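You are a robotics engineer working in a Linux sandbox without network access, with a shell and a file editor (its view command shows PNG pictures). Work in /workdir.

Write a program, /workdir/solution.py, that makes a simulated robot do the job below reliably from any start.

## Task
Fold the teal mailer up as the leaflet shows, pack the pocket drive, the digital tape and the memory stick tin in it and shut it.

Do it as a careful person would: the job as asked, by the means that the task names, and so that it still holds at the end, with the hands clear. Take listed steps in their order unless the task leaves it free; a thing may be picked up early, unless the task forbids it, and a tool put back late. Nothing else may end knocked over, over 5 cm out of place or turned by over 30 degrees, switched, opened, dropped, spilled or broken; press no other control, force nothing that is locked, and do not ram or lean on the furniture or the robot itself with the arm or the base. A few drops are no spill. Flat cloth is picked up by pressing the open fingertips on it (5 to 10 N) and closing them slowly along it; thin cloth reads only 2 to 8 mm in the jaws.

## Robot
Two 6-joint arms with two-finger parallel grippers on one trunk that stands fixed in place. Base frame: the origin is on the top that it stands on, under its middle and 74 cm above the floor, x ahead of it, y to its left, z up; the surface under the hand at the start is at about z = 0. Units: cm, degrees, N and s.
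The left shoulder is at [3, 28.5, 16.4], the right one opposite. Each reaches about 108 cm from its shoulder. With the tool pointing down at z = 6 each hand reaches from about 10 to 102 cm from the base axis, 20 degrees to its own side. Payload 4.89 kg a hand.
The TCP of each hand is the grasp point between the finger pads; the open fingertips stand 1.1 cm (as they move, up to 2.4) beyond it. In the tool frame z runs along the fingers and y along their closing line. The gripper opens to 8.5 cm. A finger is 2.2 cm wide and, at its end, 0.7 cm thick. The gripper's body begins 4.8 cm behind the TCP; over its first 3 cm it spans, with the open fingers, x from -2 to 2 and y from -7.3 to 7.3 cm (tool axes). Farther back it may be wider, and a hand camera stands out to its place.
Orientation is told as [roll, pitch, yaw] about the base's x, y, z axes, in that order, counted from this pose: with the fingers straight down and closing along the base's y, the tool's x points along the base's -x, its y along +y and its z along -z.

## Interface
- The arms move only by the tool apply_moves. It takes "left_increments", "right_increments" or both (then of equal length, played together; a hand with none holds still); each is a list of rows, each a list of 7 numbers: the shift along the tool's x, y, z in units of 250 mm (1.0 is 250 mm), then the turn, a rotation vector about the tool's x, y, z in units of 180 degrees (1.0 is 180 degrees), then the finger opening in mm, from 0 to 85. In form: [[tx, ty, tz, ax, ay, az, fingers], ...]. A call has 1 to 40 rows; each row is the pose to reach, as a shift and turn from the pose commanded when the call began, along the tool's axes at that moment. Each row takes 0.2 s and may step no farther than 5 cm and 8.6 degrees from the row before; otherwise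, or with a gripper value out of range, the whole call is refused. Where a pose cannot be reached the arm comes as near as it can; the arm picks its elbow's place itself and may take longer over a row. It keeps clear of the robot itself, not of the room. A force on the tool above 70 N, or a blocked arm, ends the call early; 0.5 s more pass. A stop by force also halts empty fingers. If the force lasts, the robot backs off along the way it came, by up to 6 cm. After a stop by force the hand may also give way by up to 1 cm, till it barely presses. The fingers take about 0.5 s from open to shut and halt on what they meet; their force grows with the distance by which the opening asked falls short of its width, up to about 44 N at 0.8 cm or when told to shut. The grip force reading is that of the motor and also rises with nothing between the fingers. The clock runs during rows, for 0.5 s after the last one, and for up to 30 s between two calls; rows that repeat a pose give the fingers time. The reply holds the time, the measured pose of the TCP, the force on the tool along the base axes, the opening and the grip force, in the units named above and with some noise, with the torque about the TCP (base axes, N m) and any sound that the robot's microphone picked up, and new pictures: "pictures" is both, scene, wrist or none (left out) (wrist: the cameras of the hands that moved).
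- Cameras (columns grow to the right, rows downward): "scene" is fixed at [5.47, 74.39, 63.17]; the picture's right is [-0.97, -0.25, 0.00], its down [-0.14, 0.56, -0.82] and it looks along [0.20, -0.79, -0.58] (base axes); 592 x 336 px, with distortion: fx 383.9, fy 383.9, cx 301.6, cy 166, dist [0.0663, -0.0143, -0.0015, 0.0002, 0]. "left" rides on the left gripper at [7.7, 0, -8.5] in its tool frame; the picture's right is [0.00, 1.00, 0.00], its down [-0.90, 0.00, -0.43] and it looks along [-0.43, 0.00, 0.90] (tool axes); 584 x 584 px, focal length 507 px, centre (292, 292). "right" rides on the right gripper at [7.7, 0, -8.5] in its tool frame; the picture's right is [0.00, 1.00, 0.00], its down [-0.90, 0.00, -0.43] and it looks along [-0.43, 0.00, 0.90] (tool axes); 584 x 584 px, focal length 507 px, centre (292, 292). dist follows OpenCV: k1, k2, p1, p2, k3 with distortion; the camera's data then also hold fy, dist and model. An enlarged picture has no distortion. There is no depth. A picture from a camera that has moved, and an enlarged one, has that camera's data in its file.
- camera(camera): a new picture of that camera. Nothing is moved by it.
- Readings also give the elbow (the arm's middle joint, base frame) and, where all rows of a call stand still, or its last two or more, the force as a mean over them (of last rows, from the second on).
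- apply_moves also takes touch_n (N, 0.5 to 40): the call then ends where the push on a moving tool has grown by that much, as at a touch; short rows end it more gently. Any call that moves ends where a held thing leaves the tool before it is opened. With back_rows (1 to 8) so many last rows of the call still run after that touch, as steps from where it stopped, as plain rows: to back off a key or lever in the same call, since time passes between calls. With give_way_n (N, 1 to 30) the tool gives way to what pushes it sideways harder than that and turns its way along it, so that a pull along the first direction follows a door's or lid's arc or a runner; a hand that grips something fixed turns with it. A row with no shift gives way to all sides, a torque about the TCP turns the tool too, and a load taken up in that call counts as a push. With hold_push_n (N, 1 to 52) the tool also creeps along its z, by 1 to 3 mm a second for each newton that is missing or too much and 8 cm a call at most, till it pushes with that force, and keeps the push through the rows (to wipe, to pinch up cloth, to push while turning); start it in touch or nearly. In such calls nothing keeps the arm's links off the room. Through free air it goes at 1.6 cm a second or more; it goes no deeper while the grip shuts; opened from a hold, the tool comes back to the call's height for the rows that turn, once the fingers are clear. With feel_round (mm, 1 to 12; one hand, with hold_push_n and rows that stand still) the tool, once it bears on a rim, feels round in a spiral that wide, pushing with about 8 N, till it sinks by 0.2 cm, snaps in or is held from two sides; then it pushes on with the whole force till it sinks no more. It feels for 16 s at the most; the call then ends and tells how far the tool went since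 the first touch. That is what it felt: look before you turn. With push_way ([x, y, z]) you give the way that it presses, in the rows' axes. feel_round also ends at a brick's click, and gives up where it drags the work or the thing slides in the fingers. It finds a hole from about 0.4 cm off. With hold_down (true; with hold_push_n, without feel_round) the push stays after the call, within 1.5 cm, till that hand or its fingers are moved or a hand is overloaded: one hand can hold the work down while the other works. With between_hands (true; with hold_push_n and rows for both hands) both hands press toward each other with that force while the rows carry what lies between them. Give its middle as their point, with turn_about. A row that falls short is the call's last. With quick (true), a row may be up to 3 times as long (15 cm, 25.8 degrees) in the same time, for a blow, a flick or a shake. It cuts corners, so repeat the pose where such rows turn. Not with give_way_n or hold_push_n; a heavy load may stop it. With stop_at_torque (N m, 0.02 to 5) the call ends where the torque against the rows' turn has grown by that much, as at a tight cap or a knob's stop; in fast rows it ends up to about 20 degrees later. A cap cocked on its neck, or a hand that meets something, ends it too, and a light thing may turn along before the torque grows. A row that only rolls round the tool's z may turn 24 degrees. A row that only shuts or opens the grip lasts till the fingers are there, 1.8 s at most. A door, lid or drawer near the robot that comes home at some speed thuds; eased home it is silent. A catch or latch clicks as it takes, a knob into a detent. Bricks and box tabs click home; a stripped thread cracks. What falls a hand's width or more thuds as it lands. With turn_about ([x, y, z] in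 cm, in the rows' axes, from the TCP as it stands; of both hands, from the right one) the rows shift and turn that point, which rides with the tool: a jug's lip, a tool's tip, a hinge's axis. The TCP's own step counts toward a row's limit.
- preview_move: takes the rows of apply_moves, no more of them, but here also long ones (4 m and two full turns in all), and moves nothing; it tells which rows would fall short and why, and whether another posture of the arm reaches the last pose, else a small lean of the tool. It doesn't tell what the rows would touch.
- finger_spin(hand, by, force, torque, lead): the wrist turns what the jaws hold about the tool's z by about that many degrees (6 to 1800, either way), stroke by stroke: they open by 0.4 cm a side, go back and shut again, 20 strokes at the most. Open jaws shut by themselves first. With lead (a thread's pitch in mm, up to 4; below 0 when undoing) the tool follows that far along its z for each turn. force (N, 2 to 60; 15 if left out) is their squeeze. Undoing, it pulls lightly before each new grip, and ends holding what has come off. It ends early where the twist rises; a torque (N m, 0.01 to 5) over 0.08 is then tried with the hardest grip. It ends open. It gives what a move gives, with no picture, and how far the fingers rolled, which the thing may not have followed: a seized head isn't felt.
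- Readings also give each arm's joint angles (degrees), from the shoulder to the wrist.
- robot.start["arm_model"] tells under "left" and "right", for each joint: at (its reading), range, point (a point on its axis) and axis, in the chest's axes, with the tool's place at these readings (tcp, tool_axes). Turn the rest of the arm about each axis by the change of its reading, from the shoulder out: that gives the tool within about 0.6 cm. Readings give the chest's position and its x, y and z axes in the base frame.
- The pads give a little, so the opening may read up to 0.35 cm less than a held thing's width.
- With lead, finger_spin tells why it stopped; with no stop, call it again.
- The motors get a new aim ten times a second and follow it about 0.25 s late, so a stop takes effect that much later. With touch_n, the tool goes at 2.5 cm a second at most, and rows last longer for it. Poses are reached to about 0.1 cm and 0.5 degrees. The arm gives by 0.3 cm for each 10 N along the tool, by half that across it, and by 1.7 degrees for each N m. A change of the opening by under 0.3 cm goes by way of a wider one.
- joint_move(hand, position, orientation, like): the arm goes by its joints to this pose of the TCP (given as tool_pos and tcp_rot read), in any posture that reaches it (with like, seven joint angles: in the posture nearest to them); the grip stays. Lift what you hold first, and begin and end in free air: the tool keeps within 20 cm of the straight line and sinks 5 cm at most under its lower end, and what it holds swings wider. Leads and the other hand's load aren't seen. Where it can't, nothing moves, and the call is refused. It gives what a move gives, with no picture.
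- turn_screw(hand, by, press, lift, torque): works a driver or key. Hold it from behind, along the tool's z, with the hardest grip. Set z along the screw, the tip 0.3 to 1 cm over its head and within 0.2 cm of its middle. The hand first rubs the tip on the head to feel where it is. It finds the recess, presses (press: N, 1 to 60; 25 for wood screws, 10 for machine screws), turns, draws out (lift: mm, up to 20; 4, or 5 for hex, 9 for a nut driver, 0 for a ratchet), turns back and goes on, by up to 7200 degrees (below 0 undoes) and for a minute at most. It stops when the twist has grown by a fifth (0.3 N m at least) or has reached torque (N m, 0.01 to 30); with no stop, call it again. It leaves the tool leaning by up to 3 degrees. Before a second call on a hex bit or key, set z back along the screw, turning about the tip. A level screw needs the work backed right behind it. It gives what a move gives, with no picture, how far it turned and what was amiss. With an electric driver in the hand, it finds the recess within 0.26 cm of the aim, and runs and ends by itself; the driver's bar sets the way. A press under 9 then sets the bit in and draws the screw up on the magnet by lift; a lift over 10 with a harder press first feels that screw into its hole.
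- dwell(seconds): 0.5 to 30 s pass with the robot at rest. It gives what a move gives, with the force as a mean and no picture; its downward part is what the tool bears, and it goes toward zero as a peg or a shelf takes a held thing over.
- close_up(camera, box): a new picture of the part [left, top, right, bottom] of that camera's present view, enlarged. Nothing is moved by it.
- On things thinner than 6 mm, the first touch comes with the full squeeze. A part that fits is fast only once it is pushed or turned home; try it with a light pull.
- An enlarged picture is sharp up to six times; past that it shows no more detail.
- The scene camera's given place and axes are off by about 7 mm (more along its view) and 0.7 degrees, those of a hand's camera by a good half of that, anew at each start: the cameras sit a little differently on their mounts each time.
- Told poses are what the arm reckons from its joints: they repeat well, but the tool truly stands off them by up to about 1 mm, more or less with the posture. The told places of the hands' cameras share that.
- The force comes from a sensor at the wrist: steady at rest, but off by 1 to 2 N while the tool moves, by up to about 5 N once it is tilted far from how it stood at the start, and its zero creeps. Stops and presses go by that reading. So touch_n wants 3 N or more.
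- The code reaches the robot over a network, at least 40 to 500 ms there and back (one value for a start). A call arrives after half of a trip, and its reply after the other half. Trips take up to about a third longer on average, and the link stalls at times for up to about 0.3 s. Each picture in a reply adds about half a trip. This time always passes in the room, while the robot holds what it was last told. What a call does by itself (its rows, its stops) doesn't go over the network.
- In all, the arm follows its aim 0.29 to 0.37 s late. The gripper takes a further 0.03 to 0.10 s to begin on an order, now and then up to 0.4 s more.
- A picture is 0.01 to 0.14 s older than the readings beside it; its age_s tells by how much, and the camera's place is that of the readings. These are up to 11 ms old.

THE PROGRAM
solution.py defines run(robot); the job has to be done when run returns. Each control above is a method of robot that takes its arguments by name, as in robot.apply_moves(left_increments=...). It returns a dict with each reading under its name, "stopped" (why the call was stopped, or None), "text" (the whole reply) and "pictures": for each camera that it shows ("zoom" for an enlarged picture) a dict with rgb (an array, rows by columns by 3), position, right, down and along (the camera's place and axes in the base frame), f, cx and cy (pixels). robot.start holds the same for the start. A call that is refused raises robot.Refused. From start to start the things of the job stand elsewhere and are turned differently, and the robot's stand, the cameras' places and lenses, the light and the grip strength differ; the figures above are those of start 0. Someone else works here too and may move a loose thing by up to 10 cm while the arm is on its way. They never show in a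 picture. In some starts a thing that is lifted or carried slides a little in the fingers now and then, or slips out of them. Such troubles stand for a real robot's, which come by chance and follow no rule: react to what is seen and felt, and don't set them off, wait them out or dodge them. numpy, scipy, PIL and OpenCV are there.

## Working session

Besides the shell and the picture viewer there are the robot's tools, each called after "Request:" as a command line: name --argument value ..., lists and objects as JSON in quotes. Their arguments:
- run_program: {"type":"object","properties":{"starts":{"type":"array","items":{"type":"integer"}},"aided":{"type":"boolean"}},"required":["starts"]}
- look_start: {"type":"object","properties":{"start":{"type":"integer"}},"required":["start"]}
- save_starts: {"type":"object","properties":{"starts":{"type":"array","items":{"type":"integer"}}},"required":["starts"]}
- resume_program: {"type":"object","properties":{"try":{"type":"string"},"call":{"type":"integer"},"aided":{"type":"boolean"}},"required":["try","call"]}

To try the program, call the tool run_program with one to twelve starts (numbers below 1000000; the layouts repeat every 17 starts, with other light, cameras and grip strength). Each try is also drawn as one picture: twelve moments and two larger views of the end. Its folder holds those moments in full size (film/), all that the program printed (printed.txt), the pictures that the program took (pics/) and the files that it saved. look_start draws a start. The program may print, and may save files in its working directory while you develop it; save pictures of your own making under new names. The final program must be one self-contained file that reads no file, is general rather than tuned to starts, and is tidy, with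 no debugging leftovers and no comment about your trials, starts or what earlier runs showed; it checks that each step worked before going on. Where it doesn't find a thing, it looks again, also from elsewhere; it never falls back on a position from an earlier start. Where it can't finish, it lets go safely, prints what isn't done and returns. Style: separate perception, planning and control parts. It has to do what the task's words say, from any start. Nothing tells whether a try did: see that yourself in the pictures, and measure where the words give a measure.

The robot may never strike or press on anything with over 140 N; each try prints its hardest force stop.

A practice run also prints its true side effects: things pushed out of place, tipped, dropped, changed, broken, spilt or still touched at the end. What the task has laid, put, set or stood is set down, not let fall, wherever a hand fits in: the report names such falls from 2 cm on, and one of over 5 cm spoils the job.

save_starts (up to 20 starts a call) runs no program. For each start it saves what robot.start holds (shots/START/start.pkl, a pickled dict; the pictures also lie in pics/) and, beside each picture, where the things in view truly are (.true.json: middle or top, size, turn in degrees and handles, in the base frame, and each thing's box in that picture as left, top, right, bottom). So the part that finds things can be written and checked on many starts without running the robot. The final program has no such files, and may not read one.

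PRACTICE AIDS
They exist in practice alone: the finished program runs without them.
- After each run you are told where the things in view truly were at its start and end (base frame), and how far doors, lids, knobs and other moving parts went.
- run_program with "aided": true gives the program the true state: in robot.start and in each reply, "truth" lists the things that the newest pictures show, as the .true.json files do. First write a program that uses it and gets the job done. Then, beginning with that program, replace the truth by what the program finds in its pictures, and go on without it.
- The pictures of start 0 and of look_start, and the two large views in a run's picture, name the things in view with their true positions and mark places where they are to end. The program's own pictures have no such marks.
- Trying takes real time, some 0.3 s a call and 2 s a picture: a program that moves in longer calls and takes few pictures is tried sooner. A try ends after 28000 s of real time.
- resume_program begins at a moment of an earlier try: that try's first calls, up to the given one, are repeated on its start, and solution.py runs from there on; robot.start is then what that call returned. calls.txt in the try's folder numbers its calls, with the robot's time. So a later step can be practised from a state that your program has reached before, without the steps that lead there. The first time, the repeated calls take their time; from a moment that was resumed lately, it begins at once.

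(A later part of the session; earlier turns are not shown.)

```bash
cd /workdir && cat src/00*.py 2>/dev/null; cat src/10_model.py; cat src/40_control.py
```

```text
"""Fold the teal mailer, pack the drive, the tape and the tin in it, and shut it.

Parts: model (card and hand geometry), perception, planning, control, and the job's steps.
Lengths are in cm and angles in degrees. The mailer's own axes are u (along its walls,
to the right), v (from the front wall toward the lid) and z, from the middle of its floor.
"""
import collections
import itertools

import cv2
import numpy as np
from scipy import ndimage, optimize, sparse
from scipy.sparse import csgraph
from scipy.spatial.transform import Rotation

# ======================================================================================
# Model
# ======================================================================================

UP = np.array([0.0, 0.0, 1.0])
HANDS = ('left', 'right')
OTHER = {'left': 'right', 'right': 'left'}
SIGN = {'left': -1, 'right': 1}

# The robot.
SHOULDER = {'left': np.array([6.0, 42.0, 16.4]), 'right': np.array([6.0, -42.0, 16.4])}
UPPER_ARM, FOREARM, WRIST_OFFSET, HAND_LENGTH = 42.5, 39.2, 13.4, 26.6
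POST = np.array([(0, 0, 2, 4.4), (0, 0, 6, 4.4), (4.6, 0, 11.5, 3.3), (0, 0, 11.5, 3.5), (-5, 0, 11.5, 3.5),
                 (-1, 0, 16, 2.5), (-2, 0, 20, 2.5), (-4, 0, 25, 3), (-6, 0, 30, 3)], float)
ARM_FEET = np.array([(*SHOULDER[hand][:2], z, 7.6) for hand in HANDS for z in (0, 8, 16)])
TRUNK = np.vstack([POST, ARM_FEET])   # balls: x, y, z, radius
SHOULDER_SWEEPS = np.array([(*SHOULDER[hand], 21.6) for hand in HANDS])
MIDDLE_YAW = {'left': -40, 'right': 40}
TIP = 2.4                    # shut fingertips beyond the TCP
FINGER_HALF_WIDTH = 1.1
PAD = 0.65                   # thickness of a finger's end

# The blank.
CARD = 0.3
FLOOR_U, FLOOR_V = 9.82, 6.15
WALL, WALL_TOP, INNER_WALL, LID, TUCK = 7.1, 0.71, 6.82, 11.97, 6.48
EAR_U, WING_U = 9.5, 8.67

# What goes in, from the bottom of the stack up: length, width, thickness.
ITEMS = {'pocket drive': (10.5, 5.5, 1.6), 'digital tape': (8.0, 5.8, 1.6), 'memory stick tin': (9.5, 4.5, 1.7)}
LABEL_SHARE = (0.72, 0.57)
TRAY_FLOOR = 0.5


class Failure(Exception):
    """A step could not be done."""


def turn(axis, degrees):
    return Rotation.from_rotvec(np.asarray(axis, float) * np.radians(degrees)).as_matrix()


def heading(degrees):
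    return np.array([np.cos(np.radians(degrees)), np.sin(np.radians(degrees))])


def bearing(vector):
    return np.degrees(np.arctan2(vector[1], vector[0]))


def wrap(degrees, about=0.0):
    return (degrees - about + 180.0) % 360.0 - 180.0 + about


def rectangle(u0, u1, v0, v1):
    return [(u0, v0), (u1, v0), (u1, v1), (u0, v1)]


def make_panels():
    """Each panel's parent, outward direction, crease distance and convex outline when flat."""
    top, lid_end = FLOOR_V + WALL, FLOOR_V + WALL + LID
    tuck = [(8.25, lid_end), (8.25, 29.7), (7.7, 31.1), (6.3, lid_end + TUCK)]
    panels = {
        'floor': (None, (0, 0), 0, rectangle(-FLOOR_U, FLOOR_U, -FLOOR_V, FLOOR_V)),
        'front': ('floor', (0, -1), FLOOR_V, rectangle(-EAR_U, EAR_U, -top, -FLOOR_V)),
        'back': ('floor', (0, 1), FLOOR_V, rectangle(-EAR_U, EAR_U, FLOOR_V, top)),
        'lid': ('back', (0, 1), top, rectangle(-WING_U, WING_U, top, lid_end)),
        'tuck': ('lid', (0, 1), lid_end, tuck + [(-u, v) for u, v in tuck[::-1]]),
    }
    ear = np.array([(EAR_U, 6.45), (15.05, 6.45), (15.05, 11.5), (12.3, 13.0), (EAR_U, 13.0)])
    wing = np.array([(WING_U, 13.5), (11.5, 14.8), (13.3, 16.5), (14.85, 18.7), (14.85, 22.4), (WING_U, 24.6)])
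    a, b, c, d = np.cumsum([FLOOR_U, WALL, WALL_TOP, INNER_WALL])
    for side, s in SIGN.items():
        out = (s, 0)
        panels[side + ' front ear'] = ('front', out, EAR_U, ear * (s, -1))
        panels[side + ' back ear'] = ('back', out, EAR_U, ear * (s, 1))
        panels[side + ' wing'] = ('lid', out, WING_U, wing * (s, 1))
        panels[side + ' outer'] = ('floor', out, a, rectangle(s * a, s * b, -6.2, 6.2))
        panels[side + ' top'] = (side + ' outer', out, b, rectangle(s * b, s * c, -5.85, 5.85))
        panels[side + ' inner'] = (side + ' top', out, c, [(s * c, -5.85), (s * d, -5.6), (s * d, 5.6), (s * c, 5.85)])
    return {name: (parent, np.array([*out, 0.0]), crease, np.array([(u, v, CARD / 2) for u, v in outline]))
            for name, (parent, out, crease, outline) in panels.items()}


PANELS = make_panels()


def panel_placements(folds):
    """Rotation and shift of each panel in the mailer's axes, for the given crease angles."""
    placed = {'floor': (np.eye(3), np.zeros(3))}
    for name, (parent, out, crease, _) in PANELS.items():
        if parent:
            rot, shift = placed[parent]
            fold = turn((out[1], -out[0], 0), folds.get(name, 0.0))
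            pivot = out * crease + UP * CARD / 2
            placed[name] = (rot @ fold, shift + rot @ (pivot - fold @ pivot))
    return placed


class Frame:
    """A place and turn on the table."""

    def __init__(self, x, y, yaw):
        self.xy = np.array([x, y], float)
        self.yaw = float(yaw)
        self.rot = turn(UP, yaw)

    def to_base(self, points):
        return np.asarray(points, float) @ self.rot.T + [*self.xy, 0.0]

    def from_base(self, points):
        return (np.asarray(points, float) - [*self.xy, 0.0]) @ self.rot

    def direction(self, uv):
        return self.rot[:2, :2] @ np.asarray(uv, float)


BASE = Frame(0, 0, 0)


def finger_length(opening):
    """How far the fingertips stand beyond the TCP at an opening in mm."""
    return TIP - 5.715 * (0.9954 - np.sqrt(1 - (opening / 114.3 - 0.096) ** 2))


class Pose:
    """A hand's waypoint: where its shut fingertips are, its yaw, the lean of its wrist away
    from over them (a level vector, in degrees), its opening (mm) and the speed to get there."""

    def __init__(self, tip, yaw, lean=(0, 0), grip=0.0, speed=22.0):
        self.tip = np.array(tip, float)
        self.yaw = float(yaw)
        self.lean = np.array(lean, float)
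        self.grip = float(grip)
        self.speed = speed

    @classmethod
    def from_reading(cls, position, rpy, yaw_near):
        rot = Rotation.from_euler('xyz', rpy, degrees=True).as_matrix()
        axis = rot[:, 2]
        lean = axis[:2] / max(np.hypot(*axis[:2]), 1e-9) * np.degrees(np.arccos(min(1.0, axis[2])))
        yaw = bearing((turn((lean[1], -lean[0], 0), 1.0) @ rot)[:, 0])
        return cls(np.array(position) - TIP * axis, wrap(yaw, yaw_near), lean)

    @property
    def rot(self):
        return turn((-self.lean[1], self.lean[0], 0), 1.0) @ turn(UP, self.yaw) * [-1.0, 1.0, -1.0]

    @property
    def tcp(self):
        return self.tip - TIP * self.rot[:, 2]

    def but(self, shift=(0, 0, 0), z=None, **changes):
        values = {'tip': self.tip + shift, 'yaw': self.yaw, 'lean': self.lean, 'grip': self.grip, **changes}
        pose = Pose(**values)
        if z is not None:
            pose.tip[2] = z
        return pose

    def toward(self, goal, part):
        return Pose(self.tip + part * (goal.tip - self.tip), self.yaw + part * (goal.yaw - self.yaw),
                    self.lean + part * (goal.lean - self.lean), goal.grip)


def hand_pose(hand, frame, point, camera, lean=(0, 0), grip=0.0, speed=22.0, contact=(0, 0, 0)):
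    """The pose that brings the tool's point `contact` (tool axes, from the shut fingertips) to
    `point`, with the hand's camera on the side `camera`. All directions are in `frame`."""
    yaw = wrap(bearing(-frame.direction(camera)), MIDDLE_YAW[hand])
    pose = Pose(frame.to_base(point), yaw, frame.direction(lean), grip, speed)
    pose.tip = pose.tip - pose.rot @ contact
    return pose


def lookout(hand, xy):
    """Where a hand's fingertips stand while its camera watches a mailer at xy (one place or many)."""
    x, y = np.maximum(xy[..., 0], 26), np.clip(xy[..., 1], -8, 8)
    return np.stack(np.broadcast_arrays(x, y - 20 * SIGN[hand], 42.0), -1)


def watching(hand, xy):
    return Pose(lookout(hand, xy), 90 * SIGN[hand], grip=85)


def on_panel(name, u, v, folds, outside=CARD / 2):
    """Where the blank's point (u, v) on that panel's outer face is, once it is folded so."""
    rot, shift = panel_placements(folds)[name]
    return rot @ [u, v, CARD / 2 - outside] + shift


WRIST_BALL = 13


def arm_balls(hand, tips, rots, grips):
    """Balls round a hand and its arm for a row of poses, and the angles of its first and last joints."""
    s, count = SIGN[hand], len(tips)
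    half, short = np.asarray(grips) / 20, TIP - finger_length(np.asarray(grips))
    fingers = [(0, side * (half + y), short + h, r) for side in (-1, 1)
               for y, h, r in ((0.3, 1.0, 1.3), (0.6, 3.0, 1.5), (1.7, 5.0, 1.9))]
    body = [(0, -4.5 - half / 5, 9.5, 2), (0, 4.5 + half / 5, 9.5, 2), (0, 0, 9.5, 3), (8, 0, 12.4, 2.6),
            (-3.8, 0, 12.5, 2), (0, 0, 14, 4), (0, 0, 20, 4), (0, 0, HAND_LENGTH, 4.5)]
    local = np.array([np.broadcast_arrays(*ball, half)[:4] for ball in fingers + body]).transpose(2, 0, 1)
    centres = tips[:, None] + np.einsum('nij,nkj->nki', rots, local[..., :3] * (1, 1, -1))
    wrist = centres[:, -1] - SHOULDER[hand]
    spread = np.maximum(np.hypot(wrist[:, 0], wrist[:, 1]), WRIST_OFFSET)
    swing = np.arctan2(wrist[:, 1], wrist[:, 0]) - s * np.arcsin(WRIST_OFFSET / spread)
    across = np.stack([-np.sin(swing), np.cos(swing), np.zeros(count)], 1)
    ahead = np.cross(rots[:, :, 2], across)
    ahead /= np.linalg.norm(ahead, axis=1, keepdims=True)
    knuckle = wrist - 10 * ahead
    cuff = knuckle - s * WRIST_OFFSET * across
    span = np.linalg.norm(cuff, axis=1, keepdims=True)
    along = (span ** 2 + UPPER_ARM ** 2 - FOREARM ** 2) / (2 * span)
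    elbow = (along * cuff + np.sqrt(np.maximum(UPPER_ARM ** 2 - along ** 2, 0)) * np.cross(cuff, across)) / span
    arm = np.stack([knuckle, (knuckle + cuff) / 2] + [cuff + part * (elbow - cuff) for part in (0, 0.2, 0.4, 0.6, 0.8, 1)]
                   + [s * 15 * across + part * elbow for part in (1, 0.75, 0.5, 0.25, 0)] + [s * 8 * across], 1)
    radii = np.broadcast_to(np.repeat([5.0, 6.5], [8, 6])[:, None], (count, 14, 1))
    balls = np.concatenate([np.concatenate([centres, local[..., 3:]], 2), np.concatenate([arm + SHOULDER[hand], radii], 2)], 1)
    roll = np.arctan2(np.sum(rots[:, :, 1] * ahead, 1), -np.sum(rots[:, :, 0] * ahead, 1))
    return balls, np.degrees(swing), np.degrees(roll)


# ======================================================================================
# Control
# ======================================================================================

ROW_SECONDS = 0.2
ARM_GIVE = np.array([0.015, 0.015, 0.03])   # cm for each newton, along the tool's axes


class Hands:
    """Moves the two hands through waypoints and keeps their latest readings."""

    def __init__(self, robot):
        self.robot = robot
        self.reply = robot.start
        self.aim = {}
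        self.unsure = dict.fromkeys(HANDS, False)
        self.clicks = 0
        self.ceiling = 44.0
        self.before_touch = lambda hand: None
        for hand in HANDS:
            joints = self.reply[hand + '_joint angles']
            self.aim[hand] = Pose((0, 0, 0), SIGN[hand] * (joints[0] - joints[6]), grip=min(85, self.width(hand) * 10))
            self.aim[hand] = self.at(hand)

    def at(self, hand):
        pose = Pose.from_reading(self.reply[hand + '_tool_pos'], self.reply[hand + '_tcp_rot'], self.aim[hand].yaw)
        return pose.but(grip=self.aim[hand].grip)

    def force(self, hand):
        return np.array(self.reply[hand + '_contact_force'])

    def loaded(self, hand, unloaded):
        return np.linalg.norm(self.force(hand) - unloaded) > 3.5

    def width(self, hand):
        return self.reply[hand + '_grip_width']

    @staticmethod
    def _row_count(start, goal):
        angle = np.degrees(Rotation.from_matrix(start.rot.T @ start.toward(goal, 0.1).rot).magnitude()) * 10
        way = np.linalg.norm(goal.tip - start.tip)
        return int(np.ceil(max(1, angle / 7.8, way / (goal.speed * ROW_SECONDS) - 1e-6)))

    def _rows(self, paths):
        rows = {hand: [] for hand in paths}
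        for hand, path in paths.items():
            for start, goal in zip([self.aim[hand]] + path, path):
                count = self._row_count(start, goal)
                rows[hand] += [start.toward(goal, (k + 1) / count) for k in range(count)]
        length = max(map(len, rows.values()))
        return {hand: poses + poses[-1:] * (length - len(poses)) for hand, poses in rows.items()}

    def _increments(self, hand, poses):
        rot, tcp = self.aim[hand].rot, self.aim[hand].tcp
        return [[*((pose.tcp - tcp) @ rot / 25).tolist(),
                 *(Rotation.from_matrix(rot.T @ pose.rot).as_rotvec() / np.pi).tolist(), pose.grip] for pose in poses]

    def _note_aim(self, hand, last, pressed):
        """Keeps track of the pose that the robot counts its next rows from."""
        force, pose = self.force(hand), self.at(hand)
        if self.reply['stopped']:
            self.aim[hand], self.unsure[hand] = pose.but(grip=last.grip), False
        elif pressed or self.unsure[hand]:
            self.aim[hand] = last.but(tip=pose.tip - pose.rot @ (ARM_GIVE * (force @ pose.rot)))
            self.unsure[hand] = np.linalg.norm(force) > 2.5
        else:
            self.aim[hand] = last

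    def _play(self, rows, **options):
        self.reply = self.robot.apply_moves(
            **{hand + '_increments': self._increments(hand, poses) for hand, poses in rows.items()}, **options)
        for hand, poses in rows.items():
            self._note_aim(hand, poses[-1], 'hold_push_n' in options)
        self.clicks += self.reply['text'].count('click')
        if 'passed its limit' in (self.reply['stopped'] or ''):
            raise Failure('a hand met something hard')
        if 'out of reach' in self.reply['text']:
            raise Failure('a hand could not get where it had to go')
        return self.reply['stopped']

    def move(self, paths, **options):
        """Runs {hand: [waypoints]}; returns why the robot stopped early, or None."""
        rows = self._rows(paths)
        for first in range(0, len(next(iter(rows.values()))), 40):
            if self._play({hand: poses[first:first + 40] for hand, poses in rows.items()}, **options):
                return self.reply['stopped']
        return None

    def travel(self, paths):
        """Like move, but goes to each first waypoint over the top of everything."""
        over = lambda pose: pose.but(z=max(pose.tip[2], self.ceiling))
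        return self.move({hand: [over(self.aim[hand]), over(path[0])] + path for hand, path in paths.items()})

    def knead(self, hand, waypoints):
        """Runs waypoints with card sliding between the jaws, which the robot may take for a lost hold."""
        for pose in waypoints:
            for _ in range(3):
                if not self.move({hand: [pose]}):
                    break

    def wait(self, seconds):
        self.reply = self.robot.dwell(seconds=seconds)

    def feel(self, hand, shift, speed, newtons):
        """Creeps along `shift` until something is touched; tells whether it was."""
        return bool(self.move({hand: [self.aim[hand].but(shift, speed=speed)]}, touch_n=newtons))

    def press_down(self, hand, newtons, rows=6):
        """Bears down from just above the card, and goes on doing so till the hand is moved."""
        pose = self.aim[hand]
        self.move({hand: [pose] * rows}, hold_push_n=newtons, hold_down=True, push_way=(-UP @ pose.rot).tolist())

    def grip(self, hand, opening):
        self.move({hand: [self.aim[hand].but(grip=opening)]})
        return self.width(hand)

    @staticmethod
    def expect(condition, trouble):
        if not condition:
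            raise Failure(trouble)

    def picture(self, hand):
        return self.robot.camera(camera=hand)['pictures'][hand]
```

```bash
cd /workdir && cat src/50_steps.py
```

```text
# ======================================================================================
# Steps
# ======================================================================================

SETTING_TIME = 3.6           # seconds for which a crease is held, so that it takes a set
DRAG_YIELD = 0.55            # the share of the fingers' way by which a dragged blank follows
ITEM_LEAN = 28.0
GRIP_HEIGHT = 0.75           # of the fingertips above a held item's underside
CARRY_HEIGHT = 10.7
STACK_V = 0.25               # the stack stands a little back, to leave room for the tuck


def chain_contact(links, folds, lean, inset):
    """Where a fingertip must be (distance out from the first crease, height) to hold a chain of
    panels at these folds from outside, `inset` from the chain's free edge."""
    slopes = np.cumsum(folds)
    edge = sum(link * heading(slope) for link, slope in zip(links, slopes)) + [0, CARD / 2]
    edge = edge + CARD / 2 * heading(slopes[-1] - 90)
    return edge - inset * heading(max(slopes[-1], 90 - lean))


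class Pusher:
    """A shut hand that works with its narrow side in an upright plane across a crease."""

    def __init__(self, hand, frame, out, crease, along=0.0, camera=1):
        self.hand, self.frame, self.out, self.camera = hand, frame, np.array(out, float), camera
        self.origin = self.out * crease + np.abs(self.out[::-1]) * along

    def pose(self, reach, z, lean=0.0, speed=22.0):
        return hand_pose(self.hand, self.frame, [*(self.origin + self.out * reach), z], self.camera * self.out,
                         self.out * lean, speed=speed, contact=(-self.camera * FINGER_HALF_WIDTH, 0, 0))

    def where(self, pose):
        corner = self.frame.from_base(pose.tip - self.camera * FINGER_HALF_WIDTH * pose.rot[:, 0])
        return (corner[:2] - self.origin) @ self.out, corner[2]


def touching(hand, frame, panel, spot, folds, camera, lean, speed=8.0):
    """The pose in which the shut fingertips just touch that spot of a panel's outer face."""
    point = on_panel(panel, *spot, folds)
    normal = frame.rot @ (on_panel(panel, *spot, folds, outside=CARD / 2 + 1) - point)
    pose = hand_pose(hand, frame, point, camera, lean)
    across = np.abs(normal @ pose.rot)
    return pose.but(normal * (FINGER_HALF_WIDTH * across[0] + PAD * across[1]), speed=speed)


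def press_on(hands, hand, frame, spot, camera, lean=(0, 0), entry=(0, 0)):
    """Sets a shut fingertip on the card and holds it down. Returns the hand's way out."""
    pose = hand_pose(hand, frame, (*spot, CARD + 0.35), camera, lean)
    way = [pose.but((*frame.direction(entry), 0), z=10), pose.but(z=9)]
    hands.travel({hand: way})
    hands.before_touch(hand)
    hands.move({hand: [pose.but(z=2, speed=14), pose.but(speed=7)]})
    hands.press_down(hand, 30)
    return way[::-1]


def press_on_floor(hands, hand, frame):
    s = SIGN[hand]
    return press_on(hands, hand, frame, (6.5 * s, -0.7), (s, 0), entry=(9 * s, -1.5))


def handle(hand, frame, z=3.0, grip=0.0, v=-FLOOR_V, speed=22.0):
    """The pose of a hand that holds the front wall."""
    return hand_pose(hand, frame, (4 * SIGN[hand], v, z), (SIGN[hand], 0), grip=grip, speed=speed)


def take_handle(hands, hand, frame, z):
    hands.travel({hand: [handle(hand, frame, 9, 46, -6.7)]})
    hands.before_touch(hand)
    hands.move({hand: [handle(hand, frame, 5, 46, -6.7, 12), handle(hand, frame, z, 46, speed=8)] + [handle(hand, frame, z)] * 4})
    hands.expect(0.08 < hands.width(hand) < 0.8, 'the front wall is not between the fingers')


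def leave_handle(hand, frame, z):
    return [handle(hand, frame, z, 30)] * 2 + [handle(hand, frame, 11, 30)]


def side_hold(hand, frame, z=1.4, grip=0.0, v=0.0, speed=22.0):
    """The pose of a hand that holds its own side's double wall."""
    return hand_pose(hand, frame, (SIGN[hand] * 9.48, v, z), (0, -1), (0, -15), grip, speed)


def hold_side(hands, hand, frame):
    """Takes the hand's own double wall lightly between the fingers. Returns the way out."""
    over = side_hold(hand, frame, 9.5, 28, -4.7)
    way = [over.but(frame.rot @ (6 * SIGN[hand], -1, 1)), over]
    hands.travel({hand: way})
    hands.before_touch(hand)
    hands.move({hand: [side_hold(hand, frame, 4, 28, -3.2, 10)] + [side_hold(hand, frame, 4, 7, -3.2)] * 3})
    hands.expect(0.8 < hands.width(hand) < 1.6, 'the side wall is not between the fingers')
    return [side_hold(hand, frame, 4, 28, -3.2)] * 2 + way[::-1]


def slide_by_handle(hands, hand, frame, route):
    take_handle(hands, hand, frame, 1.2)
    path = [hands.aim[hand]]
    for place in route:
        pose = handle(hand, place, 1.2, speed=7)
        path.append(pose.but(yaw=wrap(pose.yaw, path[-1].yaw), speed=7))
    hands.move({hand: path})
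    hands.move({hand: [path[-1].but(grip=30)] * 2 + [path[-1].but(z=11, grip=30)]})


def drag_blank(hands, frame, goal):
    """Drags the flat blank toward `goal` with two fingertips. They slip on it, so they go farther than it is to."""
    v = np.clip(frame.from_base((36, frame.xy[1], 0))[1], -3, 16)
    starts, ends = {}, {}
    for hand, s in SIGN.items():
        spot = frame.to_base((0, v, CARD)) - (0, 7.5 * s, 0)
        way = goal.to_base(frame.from_base(spot)) - spot
        slip = way * (1 / DRAG_YIELD - 1 + 0.5 / (np.linalg.norm(way) + 0.1)) / 2
        starts[hand] = Pose(spot - slip, 90 * s, (0, -8 * s))
        ends[hand] = starts[hand].but(way + 2 * slip)
    seconds = max(np.linalg.norm(ends[hand].tip - starts[hand].tip) for hand in HANDS) / 2.4
    hands.travel({hand: [pose.but(z=3), pose.but(z=CARD + 0.35, speed=7)] for hand, pose in starts.items()})
    hands.move({hand: [pose] * 5 + [pose.but((ends[hand].tip - pose.tip) * (1, 1, 0) * part)
                                    for part in np.linspace(0, 1, int(seconds / ROW_SECONDS) + 2)]
                for hand, pose in hands.aim.items()}, hold_push_n=10)
    hands.move({hand: [pose.but(z=8, speed=12)] for hand, pose in hands.aim.items()})


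def lift_edge(hands, pusher, edge, panel, top, preload=0.4):
    """Catches a flat panel's free edge with the side of a fingertip and swings it up to `top`.
    If the edge gets away, it stays a little raised, and a second stroke takes it from beneath."""
    hand, parts = pusher.hand, np.linspace(0, 1, round(top / 9) + 1)
    swing = [panel * (heading(top * part) - (1, 0)) for part in parts]
    hands.move({hand: [pusher.pose(edge + 0.8, 2), pusher.pose(edge + 0.8, 0.25, speed=8)]})
    hands.feel(hand, (0, 0, -0.7), 0.25, 3)
    unloaded, ground = hands.force(hand), pusher.where(hands.at(hand))[1]
    if hands.feel(hand, (*pusher.frame.direction(-1.8 * pusher.out), 0), 0.45, 4):
        edge = pusher.where(hands.at(hand))[0]
        hands.move({hand: [pusher.pose(edge - preload * k / 2, ground) for k in (1, 2)]
                    + [pusher.pose(edge - preload + out - 0.5 * part, ground + up) for part, (out, up) in zip(parts, swing)]})
        if hands.loaded(hand, unloaded):
            return
    hands.move({hand: [pusher.pose(edge + 1, hands.aim[hand].tip[2]), pusher.pose(edge + 1, 0.3, speed=8)]
                + [pusher.pose(edge - 0.2 + out, max(ground + 0.2, up - 0.9), speed=5) for out, up in swing]})


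def raise_front_wall(hands, frame, hand, u, holder_camera):
    """Card springs back, so each wall is bent far past square and held there for a while."""
    pusher = Pusher(hand, frame, (0, -1), FLOOR_V, u)

    def at(fold, inset, lean, speed):
        return pusher.pose(*chain_contact([WALL], [fold], 20, inset), lean, speed)

    way_out = press_on(hands, OTHER[hand], frame, (u, 9), (holder_camera, 0.3))
    hands.travel({hand: [pusher.pose(WALL + 0.8, 10), pusher.pose(WALL + 0.8, 5)]})
    lift_edge(hands, pusher, WALL, WALL, 70)
    hands.move({hand: [pusher.pose(WALL + 1, 7, 10), pusher.pose(WALL + 0.3, 1.2, 20, 10)]
                + [at(fold, 2.4, 20, 7) for fold in (32, 45, 60, 75, 90)]
                + [at(112, 2, 15, 7), at(135, 1.5, 10, 7), at(160, 1.4, 0, 0.7)]})
    hands.wait(SETTING_TIME)
    hands.move({hand: [at(fold, 1.5, 10, 10) for fold in (135, 110, 85)] + [pusher.pose(2, 11)]})
    hands.move({OTHER[hand]: way_out})


def press_on_strip(hands, hand, frame):
    s = SIGN[hand]
    return press_on(hands, hand, frame, (18.5 * s, 2), (s, 0), (15 * s, 0))


def lift_lid(hands, frame, hand):
    """The other hand lifts the tuck's edge, so that this one gets under it from the side and
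    swings it up, with the lid and the back wall."""
    s, other, reach = SIGN[hand], OTHER[hand], WALL + LID + TUCK
    pusher = Pusher(other, frame, (0, 1), FLOOR_V, 2.5 * s, camera=-1)

    def beside(u, z, speed=22):
        return hand_pose(hand, frame, (s * u, 29, z), (s, 0), (35 * s, 0), speed=speed, contact=(FINGER_HALF_WIDTH, 0, 0))

    def under(back, lid=11, speed=8):
        point = on_panel('tuck', 8.25 * s, 29.2, {'back': back, 'lid': lid, 'tuck': 35})
        depth = np.interp(back, (6, 15, 40), (3, 3.5, 3.3))
        return hand_pose(hand, frame, point, (s, 0), (35 * s, 0), speed=speed, contact=(-FINGER_HALF_WIDTH, 0, -depth))

    def behind(back, lid=11, speed=8):
        return touching(hand, frame, 'tuck', (6.3 * s, 26.7), {'back': back, 'lid': lid, 'tuck': 34}, (s, 0), (35 * s, 0), speed)

    take_handle(hands, hand, frame, 1.2)
    hands.move({hand: [handle(hand, frame, 0.95)]})
    hands.travel({other: [pusher.pose(reach + 0.8, 6)]})
    lift_edge(hands, pusher, reach, TUCK, 61, 0.65)
    hands.move({other: [pusher.pose(reach + 0.3, 7), pusher.pose(reach - 2, 12)]})
    way_out = press_on_strip(hands, other, frame)
    hands.move({hand: leave_handle(hand, frame, 1.2) + [beside(12, 10), beside(12, 2), beside(12, 0.2, 8)]})
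    hands.move({hand: [beside(11.5, 0.15, 3), beside(8.8, 0.15, 3)]})
    hands.move({hand: [under(6, 6, 6)] + [under(back) for back in (15, 28, 40)] + [behind(back) for back in (58, 72, 86, 100, 112)]})
    hands.wait(SETTING_TIME / 2)
    hands.move({hand: [behind(*angles, 14) for angles in ((100, 7), (85, 4), (70, 2), (55, 0), (42, 0))]
                + [behind(42, 0).but(frame.rot @ (6 * s, 0, 8))]})
    hands.move({other: way_out})


def raise_back_wall(hands, frame, hand):
    """The fingertip slides down behind the lid to the back wall, and bends that over."""

    def behind(panel, v, back, lid=0, speed=8, lean=15):
        point = on_panel(panel, 3 * SIGN[hand], v, {'back': back, 'lid': lid})
        return hand_pose(hand, frame, point, (0, 1), (0, lean), speed=speed, contact=(-FINGER_HALF_WIDTH, 0, 0))

    way_out = press_on_strip(hands, OTHER[hand], frame)
    hands.travel({hand: [behind('lid', 28, 38, speed=22)]})
    hands.move({hand: [behind('lid', 23.5, 45), behind('lid', 23.5, 62), behind('lid', 23.5, 78, 4), behind('lid', 21, 88, 6),
                       behind('lid', 15, 98, 5), behind('back', 11.6, 110)]})
    hands.move({hand: [behind('back', 11.6, 122), behind('back', 11.7, 135, lean=10), behind('back', 11.8, 160, 0, 0.7, 5)]})
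    hands.wait(SETTING_TIME)
    hands.move({hand: [behind('back', 11.6, back, speed=10) for back in (135, 115, 95, 75)] + [behind('lid', 20, 75, speed=20)]})
    hands.move({OTHER[hand]: way_out})


def ear_paths(hand, frame, wall):
    """The way in, which bends an ear well past square, and the way out. At the back wall the
    hand leans outward and forward, to pass the lid's wing."""
    s, w, name = SIGN[hand], 1 if wall == 'back' else -1, f'{hand} {wall} ear'

    def stance(fold):
        if wall == 'front':
            return (0, -1), (s * np.interp(fold, (0, 70), (-10, 20)), np.interp(fold, (0, 70), (0, 6)))
        part = np.interp(fold, (0, 70), (0, 1))
        return heading(-30 - 15 * part) * (s, 1), (s * (43 - 7 * part), np.interp(fold, (-40, 0, 70), (-10, 0, -15)))

    def free(u, v, z, fold, speed=22):
        return hand_pose(hand, frame, (s * u, w * v, z), *stance(fold), speed=speed)

    def at(fold, speed=8):
        spot = (s * (EAR_U + 4.4), w * (FLOOR_V + 2.2))
        return touching(hand, frame, name, spot, {wall: 90, name: fold}, *stance(fold), speed)

    approach = [free(19.5, 4, 7, 0), free(18, 11.7, 4, -40)] if wall == 'back' else [free(13.4, 11.7, 10, 0)]
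    sweep = [at(fold) for fold in (0, 20, 40, 60, 80, 100, 120, 135, 148)]
    leave = [at(fold, 12) for fold in (120, 100, 80, 65)] + [free(15.5, 3, 3.5, 35), free(17, 3, 9, 20)]
    return approach + [free(13.4, 11.6, 2.6, -40, 15)] + sweep, leave


def fold_ears(hands, frame, hand):
    way_out = press_on_floor(hands, OTHER[hand], frame)
    for wall, go in (('back', hands.travel), ('front', hands.move)):
        bend, leave = ear_paths(hand, frame, wall)
        go({hand: bend})
        hands.wait(SETTING_TIME)
        hands.move({hand: leave})
    hands.move({OTHER[hand]: way_out})


def roll_paths(hand, frame):
    """The inner finger swings the strip up and bends it over; the outer one comes down behind it."""
    s = SIGN[hand]

    def jaws(folds, spot, lean=0, grip=None, spare=0.0, speed=6):
        slopes = np.cumsum(folds)
        out, z = sum(link * heading(slope) for link, slope in zip((WALL, WALL_TOP, spot, 0.8), (*slopes, slopes[-1] - 90)))
        if grip is None:
            grip, speed = 10 * (CARD / 2 + spare - out - 0.55), 3
        return hand_pose(hand, frame, (s * (FLOOR_U + out), -0.8, z + CARD / 2), (0, -1), (s * lean, 0), grip, speed,
                         contact=(0, s * (grip / 20 + 0.55), finger_length(grip) - TIP - 0.55))

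    swing = [jaws((0, 0, 20), 9.5, 25, 0, speed=20), jaws((0, 0, 25), 6.5, 25, 0, speed=10), jaws((0, 0, 42), 5, 25, 0)]
    swing += [jaws((outer, 8, 56), 4.6, lean, grip) for outer, lean, grip in (
        (2, 25, 0), (20, 20, 0), (40, 14, 0), (50, 11, 10), (60, 8, 20), (70, 5, 30), (80, 2, 40), (88, 0, 48), (94, 0, 55))]
    roll = [jaws((92, 15, 75), 4.5, spare=1.3), jaws((91, 20, 90), 4.4, spare=0.7), jaws((90, 20, 105), 4.3, spare=0.1),
            jaws((90, 25, 120), 4.3), jaws((90, 42, 122), 4.3), jaws((90, 58, 120), 4.3)]
    return swing, roll


def roll_side(hands, frame, hand, hold):
    """Stands the outer wall up, rolls the inner one over the ears and presses its tabs home."""
    pusher = Pusher(hand, frame, (SIGN[hand], 0), FLOOR_U, -0.8)
    reach = WALL + WALL_TOP + INNER_WALL
    way_out = hold(hands, OTHER[hand], frame)
    hands.travel({hand: [pusher.pose(reach + 0.8, 6)]})
    lift_edge(hands, pusher, reach, INNER_WALL, 70)
    swing, roll = roll_paths(hand, frame)
    hands.move({hand: [pusher.pose(reach + 0.6, 7, 15)] + swing})
    hands.clicks = 0
    hands.knead(hand, roll + [side_hold(hand, frame, 2.4, 14, speed=4), side_hold(hand, frame, 1.4, 14, speed=4)])
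    hands.expect(hands.grip(hand, 7) > 0.8, 'the side wall is not between the fingers')
    hands.move({hand: [side_hold(hand, frame, 0.1, 7, speed=1)]})
    hands.press_down(hand, 46, 14)
    hands.grip(hand, 14)
    hands.press_down(hand, 46, 10)
    hands.move({hand: [side_hold(hand, frame, 1.6, 14, speed=4), side_hold(hand, frame, 9.5, 28, -2.5, 12),
                       side_hold(hand, frame, 11, 28, -5).but(frame.rot @ (6 * SIGN[hand], 0, 0))]})
    hands.move({OTHER[hand]: way_out})
    hands.expect(hands.clicks, 'its tabs did not click home')


def item_hold(hand, frame, name, z, shut=False, u=0.0, v=0.0, speed=22.0):
    """The pose of a hand across an item in `frame`. It leans toward -v, to fit in under the tuck."""
    width = 10 * ITEMS[name][1]
    return hand_pose(hand, frame, (u, v + 0.3, z), (0, -1), (0, -ITEM_LEAN), 0 if shut else width + 14, speed,
                     contact=(0, 0, finger_length(width) - TIP))


def pick_item(hands, hand, item, name):
    """Feels for what the item lies on, grips it just above that, and lifts it."""
    hands.move({hand: [item_hold(hand, item, name, 4)]})
    hands.expect(not hands.feel(hand, (0, 0, -2.7), 1.5, 8), 'the fingers came down on something')
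    hands.feel(hand, (0, 0, -1.6), 0.5, 4)
    low = hands.aim[hand].but((0, 0, 0.55), speed=3)
    hands.move({hand: [low] + [low.but(grip=0)] * 3})
    hands.expect(holds_item(hands, hand, name), 'it is not between the fingers')
    hands.move({hand: [item_hold(hand, item, name, 3, True, speed=5), item_hold(hand, item, name, CARRY_HEIGHT, True, speed=15)]})


def holds_item(hands, hand, name):
    return abs(hands.width(hand) - ITEMS[name][1]) < 0.4


def packing_path(hand, frame, name, side, level, shut=True):
    """From beside the mailer, over its side wall and down to just above `level`."""
    return [item_hold(hand, frame, name, z, shut, u, v, speed) for u, v, z, speed in (
        (20 * side, -3, CARRY_HEIGHT, 15), (0, -3, CARRY_HEIGHT, 15), (0, STACK_V, CARRY_HEIGHT - 1.5, 8),
        (0, STACK_V, level + GRIP_HEIGHT + 1.2, 6))]


def reach_in(hands, frame, hand, name, side):
    hands.move({hand: packing_path(hand, frame, name, side, CARD)})


def fold_wing(hands, frame, hand):
    s, name = SIGN[hand], hand + ' wing'

    def at(fold, speed=8):
        folds = {'back': 85, 'lid': -np.interp(fold, (90, 150), (0, 8)), name: fold}
        lean = (s * np.interp(fold, (0, 90, 160), (35, 30, 10)), -np.interp(fold, (0, 90, 160), (-20, 10, 32)))
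        return touching(hand, frame, name, (s * (WING_U + 5.0), FLOOR_V + WALL + 5.3), folds,
                        heading(np.interp(fold, (0, 160), (20, -70))) * (s, 1), lean, speed)

    way_out = hold_side(hands, OTHER[hand], frame)
    hands.travel({hand: [at(-20).but(frame.rot @ (s * 6, 0, 0))]})
    hands.move({hand: [at(fold) for fold in (-20, 0, 20, 40, 60, 80, 100, 120, 140, 150, 158)]})
    hands.wait(SETTING_TIME)
    hands.move({hand: [at(fold, 10) for fold in (140, 120, 100, 80, 60)] + [at(60).but(frame.rot @ (s * 6, -4, 0))]})
    hands.move({OTHER[hand]: way_out})


def crease_tuck(hands, frame, hand):
    """Bends the tuck only briefly: its spring against the front wall is to keep the lid shut."""

    def edge(tuck, lid, above=0.0, speed=4):
        point = on_panel('tuck', 0, FLOOR_V + WALL + LID + TUCK, {'back': 85.7, 'lid': lid, 'tuck': tuck})
        return hand_pose(hand, frame, point + (0, np.interp(tuck, (60, 95), (0, 0.3)), above), (0, -1), (0, -12), speed=speed)

    way_out = hold_side(hands, OTHER[hand], frame)
    hands.travel({hand: [edge(29.4, -4.7, 4, 22), edge(29.4, -4.7, 0.3, 8)]})
    hands.move({hand: [edge(*angles) for angles in ((40, -4.7), (50, -4), (62, -3), (75, -2), (88, -1), (100, 0), (108, 0))]})
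    hands.move({hand: [edge(tuck, 0, 0.5, 8) for tuck in (90, 70, 50)] + [edge(50, 0, 4, 10)]})
    hands.move({OTHER[hand]: way_out})


def lid_jaws(hand, frame, lid, tuck, on_lid, on_tuck, back=87, speed=6):
    """Open jaws astride the tuck's crease, their tips that far from it on the lid and on the tuck."""
    folds, crease = {'back': back, 'lid': lid, 'tuck': tuck}, FLOOR_V + WALL + LID
    rear, front = on_panel('lid', 0, crease - on_lid, folds), on_panel('tuck', 0, crease + on_tuck, folds)
    grip = 10 * np.linalg.norm(rear - front)
    return hand_pose(hand, frame, (rear + front) / 2, (SIGN[hand], 0), (0, -bearing((rear - front)[1:])), grip, speed,
                     contact=(0, 0, finger_length(grip) - TIP))


def shut_lid(hands, frame, hand):
    """Holds the tuck bent until it is well behind the front wall; the other hand backs the box."""
    s, other = SIGN[hand], OTHER[hand]
    backing = touching(other, frame, 'back', (0, FLOOR_V + 1.5), {'back': 85}, (-0.7 * s, 0.7), (-22 * s, 38))
    way_in = [backing.but(frame.rot @ (-13 * s, 3, 3)), backing.but(frame.rot @ (0, 2, 0))]

    def jaws(*shape):
        return lid_jaws(hand, frame, *shape)

    def on_top(lid, lean, grip, speed=4):
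        point = on_panel('lid', 0, FLOOR_V + WALL + LID - 4, {'back': 87, 'lid': lid})
        return hand_pose(hand, frame, point, (s, 0), (0, lean), grip, speed,
                         contact=(0, -s * grip / 20, finger_length(grip) - TIP))

    hands.travel({other: way_in[:1]})
    hands.before_touch(other)
    hands.move({other: [way_in[1], backing.but(speed=4)]})
    hands.travel({hand: [jaws(-8, 40, 1, 6).but(z=28), jaws(-10, 45, 1, 6).but((0, 0, 1.5))]})
    hands.move({hand: [jaws(-5, 54, 1, 5.2), jaws(-3, 65, 1.3, 5), jaws(0, 75, 1.5, 4.8)]})
    hands.knead(hand, [jaws(2, 90, 2, 4.5), jaws(5, 108, 2.5, 4.5), jaws(20, 108, 3, 4.5), jaws(40, 108, 3.5, 4.5),
                       jaws(56, 108, 4, 4.2), jaws(67, 108, 4, 3.7), jaws(76, 100, 4, 3), on_top(77, -18, 55), on_top(78, -5, 62)])
    hands.move({hand: [on_top(85, 8, 66), on_top(90, 12, 66), on_top(94, 12, 66, 1)]})
    hands.wait(SETTING_TIME)
    hands.move({hand: [on_top(88, 12, 66, 2), on_top(60, 12, 66, 10)], other: way_in[::-1]})
```

```bash
cd /workdir && cat src/60_job.py; cat dev/exp_job.py; cat dev/build.sh
```

```text
# ======================================================================================
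# The job
# ======================================================================================

Stage = collections.namedtuple('Stage', 'name step variants folds on_the_way', defaults=[()])
EITHER_HAND = [('left',), ('right',)]
ATTEMPTS = 4

TRAY_STAGES = [
    Stage('front wall', raise_front_wall, list(itertools.product(HANDS, (-6, -3, 3, 6), (-1, 1))),
          {'front': 87, 'left front ear': -25, 'right front ear': -25}),
    Stage('lid up', lift_lid, EITHER_HAND, {'back': 57, 'lid': 0, 'tuck': 30}, [{'back': 113, 'lid': 12}]),
    Stage('back wall', raise_back_wall, EITHER_HAND, {'back': 86, 'left back ear': -17, 'right back ear': -17},
          [{'back': 132}, {'back': 150}]),
    *[Stage(hand + ' ears', fold_ears, [(hand,)], {hand + ' front ear': 82, hand + ' back ear': 82}) for hand in HANDS],
    *[Stage(hand + ' side wall', roll_side, [(hand, hold)], {hand + ' outer': 90, hand + ' top': 90, hand + ' inner': 90})
      for hand, hold in (('right', press_on_floor), ('left', hold_side))],
]
LID_STAGES = [
    *[Stage(hand + ' wing', fold_wing, [(hand,)], {hand + ' wing': 94}) for hand in HANDS],
    Stage('tuck flap', crease_tuck, EITHER_HAND, {'tuck': 54}),
    Stage('lid', shut_lid, EITHER_HAND, {'lid': 93, 'tuck': 86}),
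]


class Scout:
    """Takes the hands' cameras to where they see, and keeps what is known of the scene."""

    def __init__(self, hands):
        self.hands = hands
        self.mounts = {hand: np.zeros(6) for hand in HANDS}
        self.mailer = self.table = None
        self.items, self.views = {}, []

    def view(self, hand):
        poses = {each: self.hands.at(each) for each in HANDS}
        arms = [arm_balls(each, pose.tip[None], pose.rot[None], [min(85, 10 * self.hands.width(each))])[0][0]
                for each, pose in poses.items()]
        return View(self.hands.picture(hand), hand, self.mounts[hand], np.vstack([TRUNK, *arms]))

    def views_from(self, poses):
        self.hands.travel({hand: [pose] * 2 for hand, pose in poses.items()})
        return [self.view(hand) for hand in poses]

    def sweep(self):
        """Views of the whole table, with the hands mirrored."""
        return [view for x, y, z, yaw, lean in ((28, 17, 48, 0, 15), (24, 15, 40, 90, 0), (34, 13, 30, 155, 0))
                for view in self.views_from({hand: Pose((x, -s * y, z), s * yaw, (lean, 0), 85) for hand, s in SIGN.items()})]

    def survey(self):
        for _ in range(ATTEMPTS):
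            views = self.sweep()
            mailer = search_mailer(views[:4], {})
            mailer = mailer and refine(mailer, views, calibrate=True)
            if mailer and overlap(mailer, views) > 0.85:
                break
        else:
            raise Failure('the flat mailer was not found')
        self.mailer = mailer
        self.items = {name: find_item(views[:2], name, TRAY_FLOOR, (35, 0), 42) for name in ITEMS}
        self.table = Table(views, mailer, [item for item in self.items.values() if item])

    def look(self, expected=None):
        """Finds the mailer anew, wherever it has got to, and however far the expected folds have come."""
        for _ in range(ATTEMPTS):
            before = self.mailer.frame
            self.views = self.views_from({hand: watching(hand, before.xy) for hand in HANDS})
            self.seen = track_mailer(self.views, self.mailer, expected or {})
            self.mailer = self.mailer.moved(self.seen.frame)
            if overlap(self.seen, self.views) > 0.7 and np.linalg.norm(self.seen.frame.xy - before.xy) < 8:
                return
        raise Failure('the mailer was lost from sight')

    def confirm(self, hand):
        """Makes sure, with the other hand's camera, that the mailer is still where `hand` is making for."""
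        if self.hands.aim[OTHER[hand]].tip[2] < 25:
            return
        view = self.view(OTHER[hand])
        now = refine(self.seen, [view])
        if np.linalg.norm(now.frame.xy - self.seen.frame.xy) > 0.7 or abs(now.frame.yaw - self.seen.frame.yaw) > 2.5 \
                or overlap(now, [view]) < 0.7:
            raise Failure('the mailer has moved')


class Job:
    """Takes the stages in order, and checks each one before going on."""

    def __init__(self, robot):
        self.hands = Hands(robot)
        self.scout = Scout(self.hands)
        self.hands.before_touch = self.scout.confirm

    def make_room(self, stage, later=()):
        """Slides the mailer to where the stage can be done, and returns how it is to be done there."""
        scout = self.scout
        for needed in (ENOUGH_ROOM, *[LEAST_ROOM] * ATTEMPTS):
            rooms = room_in_place(scout.table, scout.mailer, stage)
            if rooms.max() > needed:
                return stage.variants[rooms.argmax()]
            hand, route = plan_move(scout.table, scout.mailer, stage, later)
            if hand:
                slide_by_handle(self.hands, hand, scout.mailer.frame, route)
                scout.mailer = scout.mailer.moved(route[-1])
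                scout.look()
            else:
                self.drag(route, stage)
        raise Failure('the mailer could not be brought to a free spot')

    def drag(self, route, stage):
        scout = self.scout
        for _ in range(7):
            drag_blank(self.hands, scout.mailer.frame, next_stop(scout.mailer.frame, route))
            scout.look()
            if room_in_place(scout.table, scout.mailer, stage).max() > ENOUGH_ROOM:
                return

    def fold(self, stage, later):
        variant = self.make_room(stage, later)
        stage.step(self.hands, self.scout.mailer.frame, *variant)
        if 'back' in stage.folds:
            self.hands.ceiling = 30
        self.scout.look(stage.folds)
        self.scout.mailer = Mailer(self.scout.mailer.frame, {**self.scout.mailer.folds, **stage.folds})

    def hover_over(self, name):
        """Brings a hand close over an item, looking as it goes; returns the hand, the item's frame and its way in."""
        scout = self.scout
        for z in (14, 7, 7, 7):
            hand, item, side = plan_pick(scout.table, scout.mailer, scout.items[name], name)
            (self.hands.travel if z > 7 else self.hands.move)({hand: [item_hold(hand, item, name, z)] * 2})
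            seen = scout.items[name] = find_item([scout.view(hand)], name, TRAY_FLOOR, item.xy, z / 2)
            self.hands.expect(seen, 'it is not where it was seen before')
            if z == 7 and np.linalg.norm(seen.xy - item.xy) < 1.5:
                return hand, Frame(*seen.xy, item.yaw + wrap(2 * (seen.yaw - item.yaw)) / 2), side
        raise Failure('it does not stay in one place')

    def pack(self, name, level):
        scout, hands = self.scout, self.hands
        hand, _, side = plan_pick(scout.table, scout.mailer, scout.items[name], name)
        self.make_room(Stage(name, reach_in, [(hand, name, side)], {}), LID_STAGES)
        hand, item, side = self.hover_over(name)
        pick_item(hands, hand, item, name)
        path = packing_path(hand, scout.mailer.frame, name, side, level)
        hands.move({hand: path[:1]})
        scout.view(hand)
        hands.before_touch(hand)
        hands.move({hand: path[1:]})
        hands.feel(hand, (0, 0, -2), 0.5, 4)
        hands.move({hand: [hands.aim[hand].but(grip=10 * ITEMS[name][1] + 14)] * 2
                    + packing_path(hand, scout.mailer.frame, name, side, level, False)[::-1]})
        scout.look()
        scout.items[name] = find_item(scout.views, name, level, scout.mailer.frame.xy, 5)

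    def begin(self):
        self.scout.survey()
        self.hands.ceiling = 12
        self.scout.look()

    def tasks(self):
        stages = TRAY_STAGES + LID_STAGES
        folding = [('fold the ' + stage.name, self.fold, stage, stages[number + 1:]) for number, stage in enumerate(stages)]
        levels = CARD + np.cumsum([0] + [size[2] for size in ITEMS.values()])
        packing = [('pack the ' + name, self.pack, name, level) for name, level in zip(ITEMS, levels)]
        return [('find the mailer', self.begin)] + folding[:len(TRAY_STAGES)] + packing + folding[len(TRAY_STAGES):]

    def run(self):
        for words, action, *arguments in self.tasks():
            action(*arguments)


def run(robot):
    Job(robot).run()
PEEK = 'scene'
STATE = None      # path of a state file to resume from
STOP = 99
import traceback as _tb, time as _time
def _short(k): return {'front':'F','back':'B','lid':'L','tuck':'T'}.get(k) or ''.join(w[0] for w in k.split())
def _wrap(cls, name, after):
    f = getattr(cls, name) if not isinstance(cls, dict) else cls[name]
    def call(*a, **k):
        t = _time.process_time(); r = f(*a, **k); after(r, _time.process_time() - t, *a); return r
    if isinstance(cls, dict): cls[name] = call
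    else: setattr(cls, name, call)
def _looked(r, t, s, *a):
    m = s.seen; txt = ''
    if 'teal mailer' in TRUTH:
        F = true_frame(); txt = 'err (%.2f %.2f) %.1f' % (*F.from_base((*m.frame.xy, 0))[:2], wrap(m.frame.yaw - F.yaw))
    log('   LOOK (%.1f %.1f %.0f)' % (*m.frame.xy, wrap(m.frame.yaw)), txt, 'ov %.2f' % overlap(m, s.views), ' '.join('%s=%.0f' % (_short(k), v) for k, v in m.folds.items()), '%.1fs' % t)
def _planned(r, t, tb, m, st, *a):
    log('   PLAN', st.name, r[0], '(%.1f %.1f %.0f)' % (*r[1][-1].xy, wrap(r[1][-1].yaw)), '%.1fs' % t)
def _found(r, t, views, name, *a):
    txt = r and '(%.1f %.1f %.0f)' % (*r.xy, r.yaw)
    if r and name in TRUTH: txt += ' err (%.2f %.2f)' % tuple(-r.from_base(TRUTH[name]['centre'])[:2])
    log('   ITEM', name, txt, '%.1fs' % t)
_wrap(Job, 'make_room', lambda r, t, j, st, *a: log('   ROOM', [v for v in r if not callable(v)], '%.1f' % room_in_place(j.scout.table, j.scout.mailer, st).max())); _wrap(Scout, 'look', _looked); _wrap(globals(), 'plan_move', _planned); _wrap(globals(), 'find_item', _found)
_print = print
def print(*a, **k):
    if 'file' in k: _print(*a, **k)
    else: _print(*a); log('   PRINT', *a)
def run(robot):
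    robot = Spy(robot, PEEK if robot.start.get('truth') else None); LAST[0] = robot.start
    job = Job(robot); S = job.scout; first = 0
    if STATE:
        d = _pickle.load(open(STATE, 'rb')); first = d['k']; S.mounts = d['mounts']; S.mailer = Mailer(Frame(*d['frame']), d['folds'])
        S.items = {n: f and Frame(*f) for n, f in d['items'].items()}; S.table = Table.__new__(Table); S.table.__dict__.update(d['table']); job.hands.ceiling = d['ceiling']
        MOUNTS[0] = S.mounts; S.look()
    MOUNTS[0] = S.mounts
    tasks = job.tasks()
    def staged(k, words, action):
        def call(*a):
            TAG[0] = words; log('==', k, words, 'call', robot.n, 't', job.hands.reply['t'])
            if S.table and k not in done:
                done.add(k); FRAME[0] = S.mailer.frame
                _pickle.dump({'k': k, 'mounts': S.mounts, 'frame': (*S.mailer.frame.xy, S.mailer.frame.yaw), 'folds': S.mailer.folds, 'ceiling': job.hands.ceiling,
                              'items': {n: f and (*f.xy, f.yaw) for n, f in S.items.items()}, 'table': {a: b.astype('f4') for a, b in S.table.__dict__.items()}}, open(f'state{k:02d}.pkl', 'wb'))
            return action(*a)
        return call
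    done = set()
    job.tasks = lambda: [(w, staged(k, w, f), *a) for k, (w, f, *a) in enumerate(tasks)][first:STOP]
    try: job.run()
    except Exception: log(_tb.format_exc()); _print('EXCEPTION', _tb.format_exc().splitlines()[-1])
#!/bin/bash
# build.sh [exp file]: dev build with hooks; no argument = final build
cd /workdir
if [ -z "$1" ]; then cat src/*.py > solution.py; else cat src/*.py dev/hooks.py $1 > solution.py; fi
python -m py_compile solution.py
```

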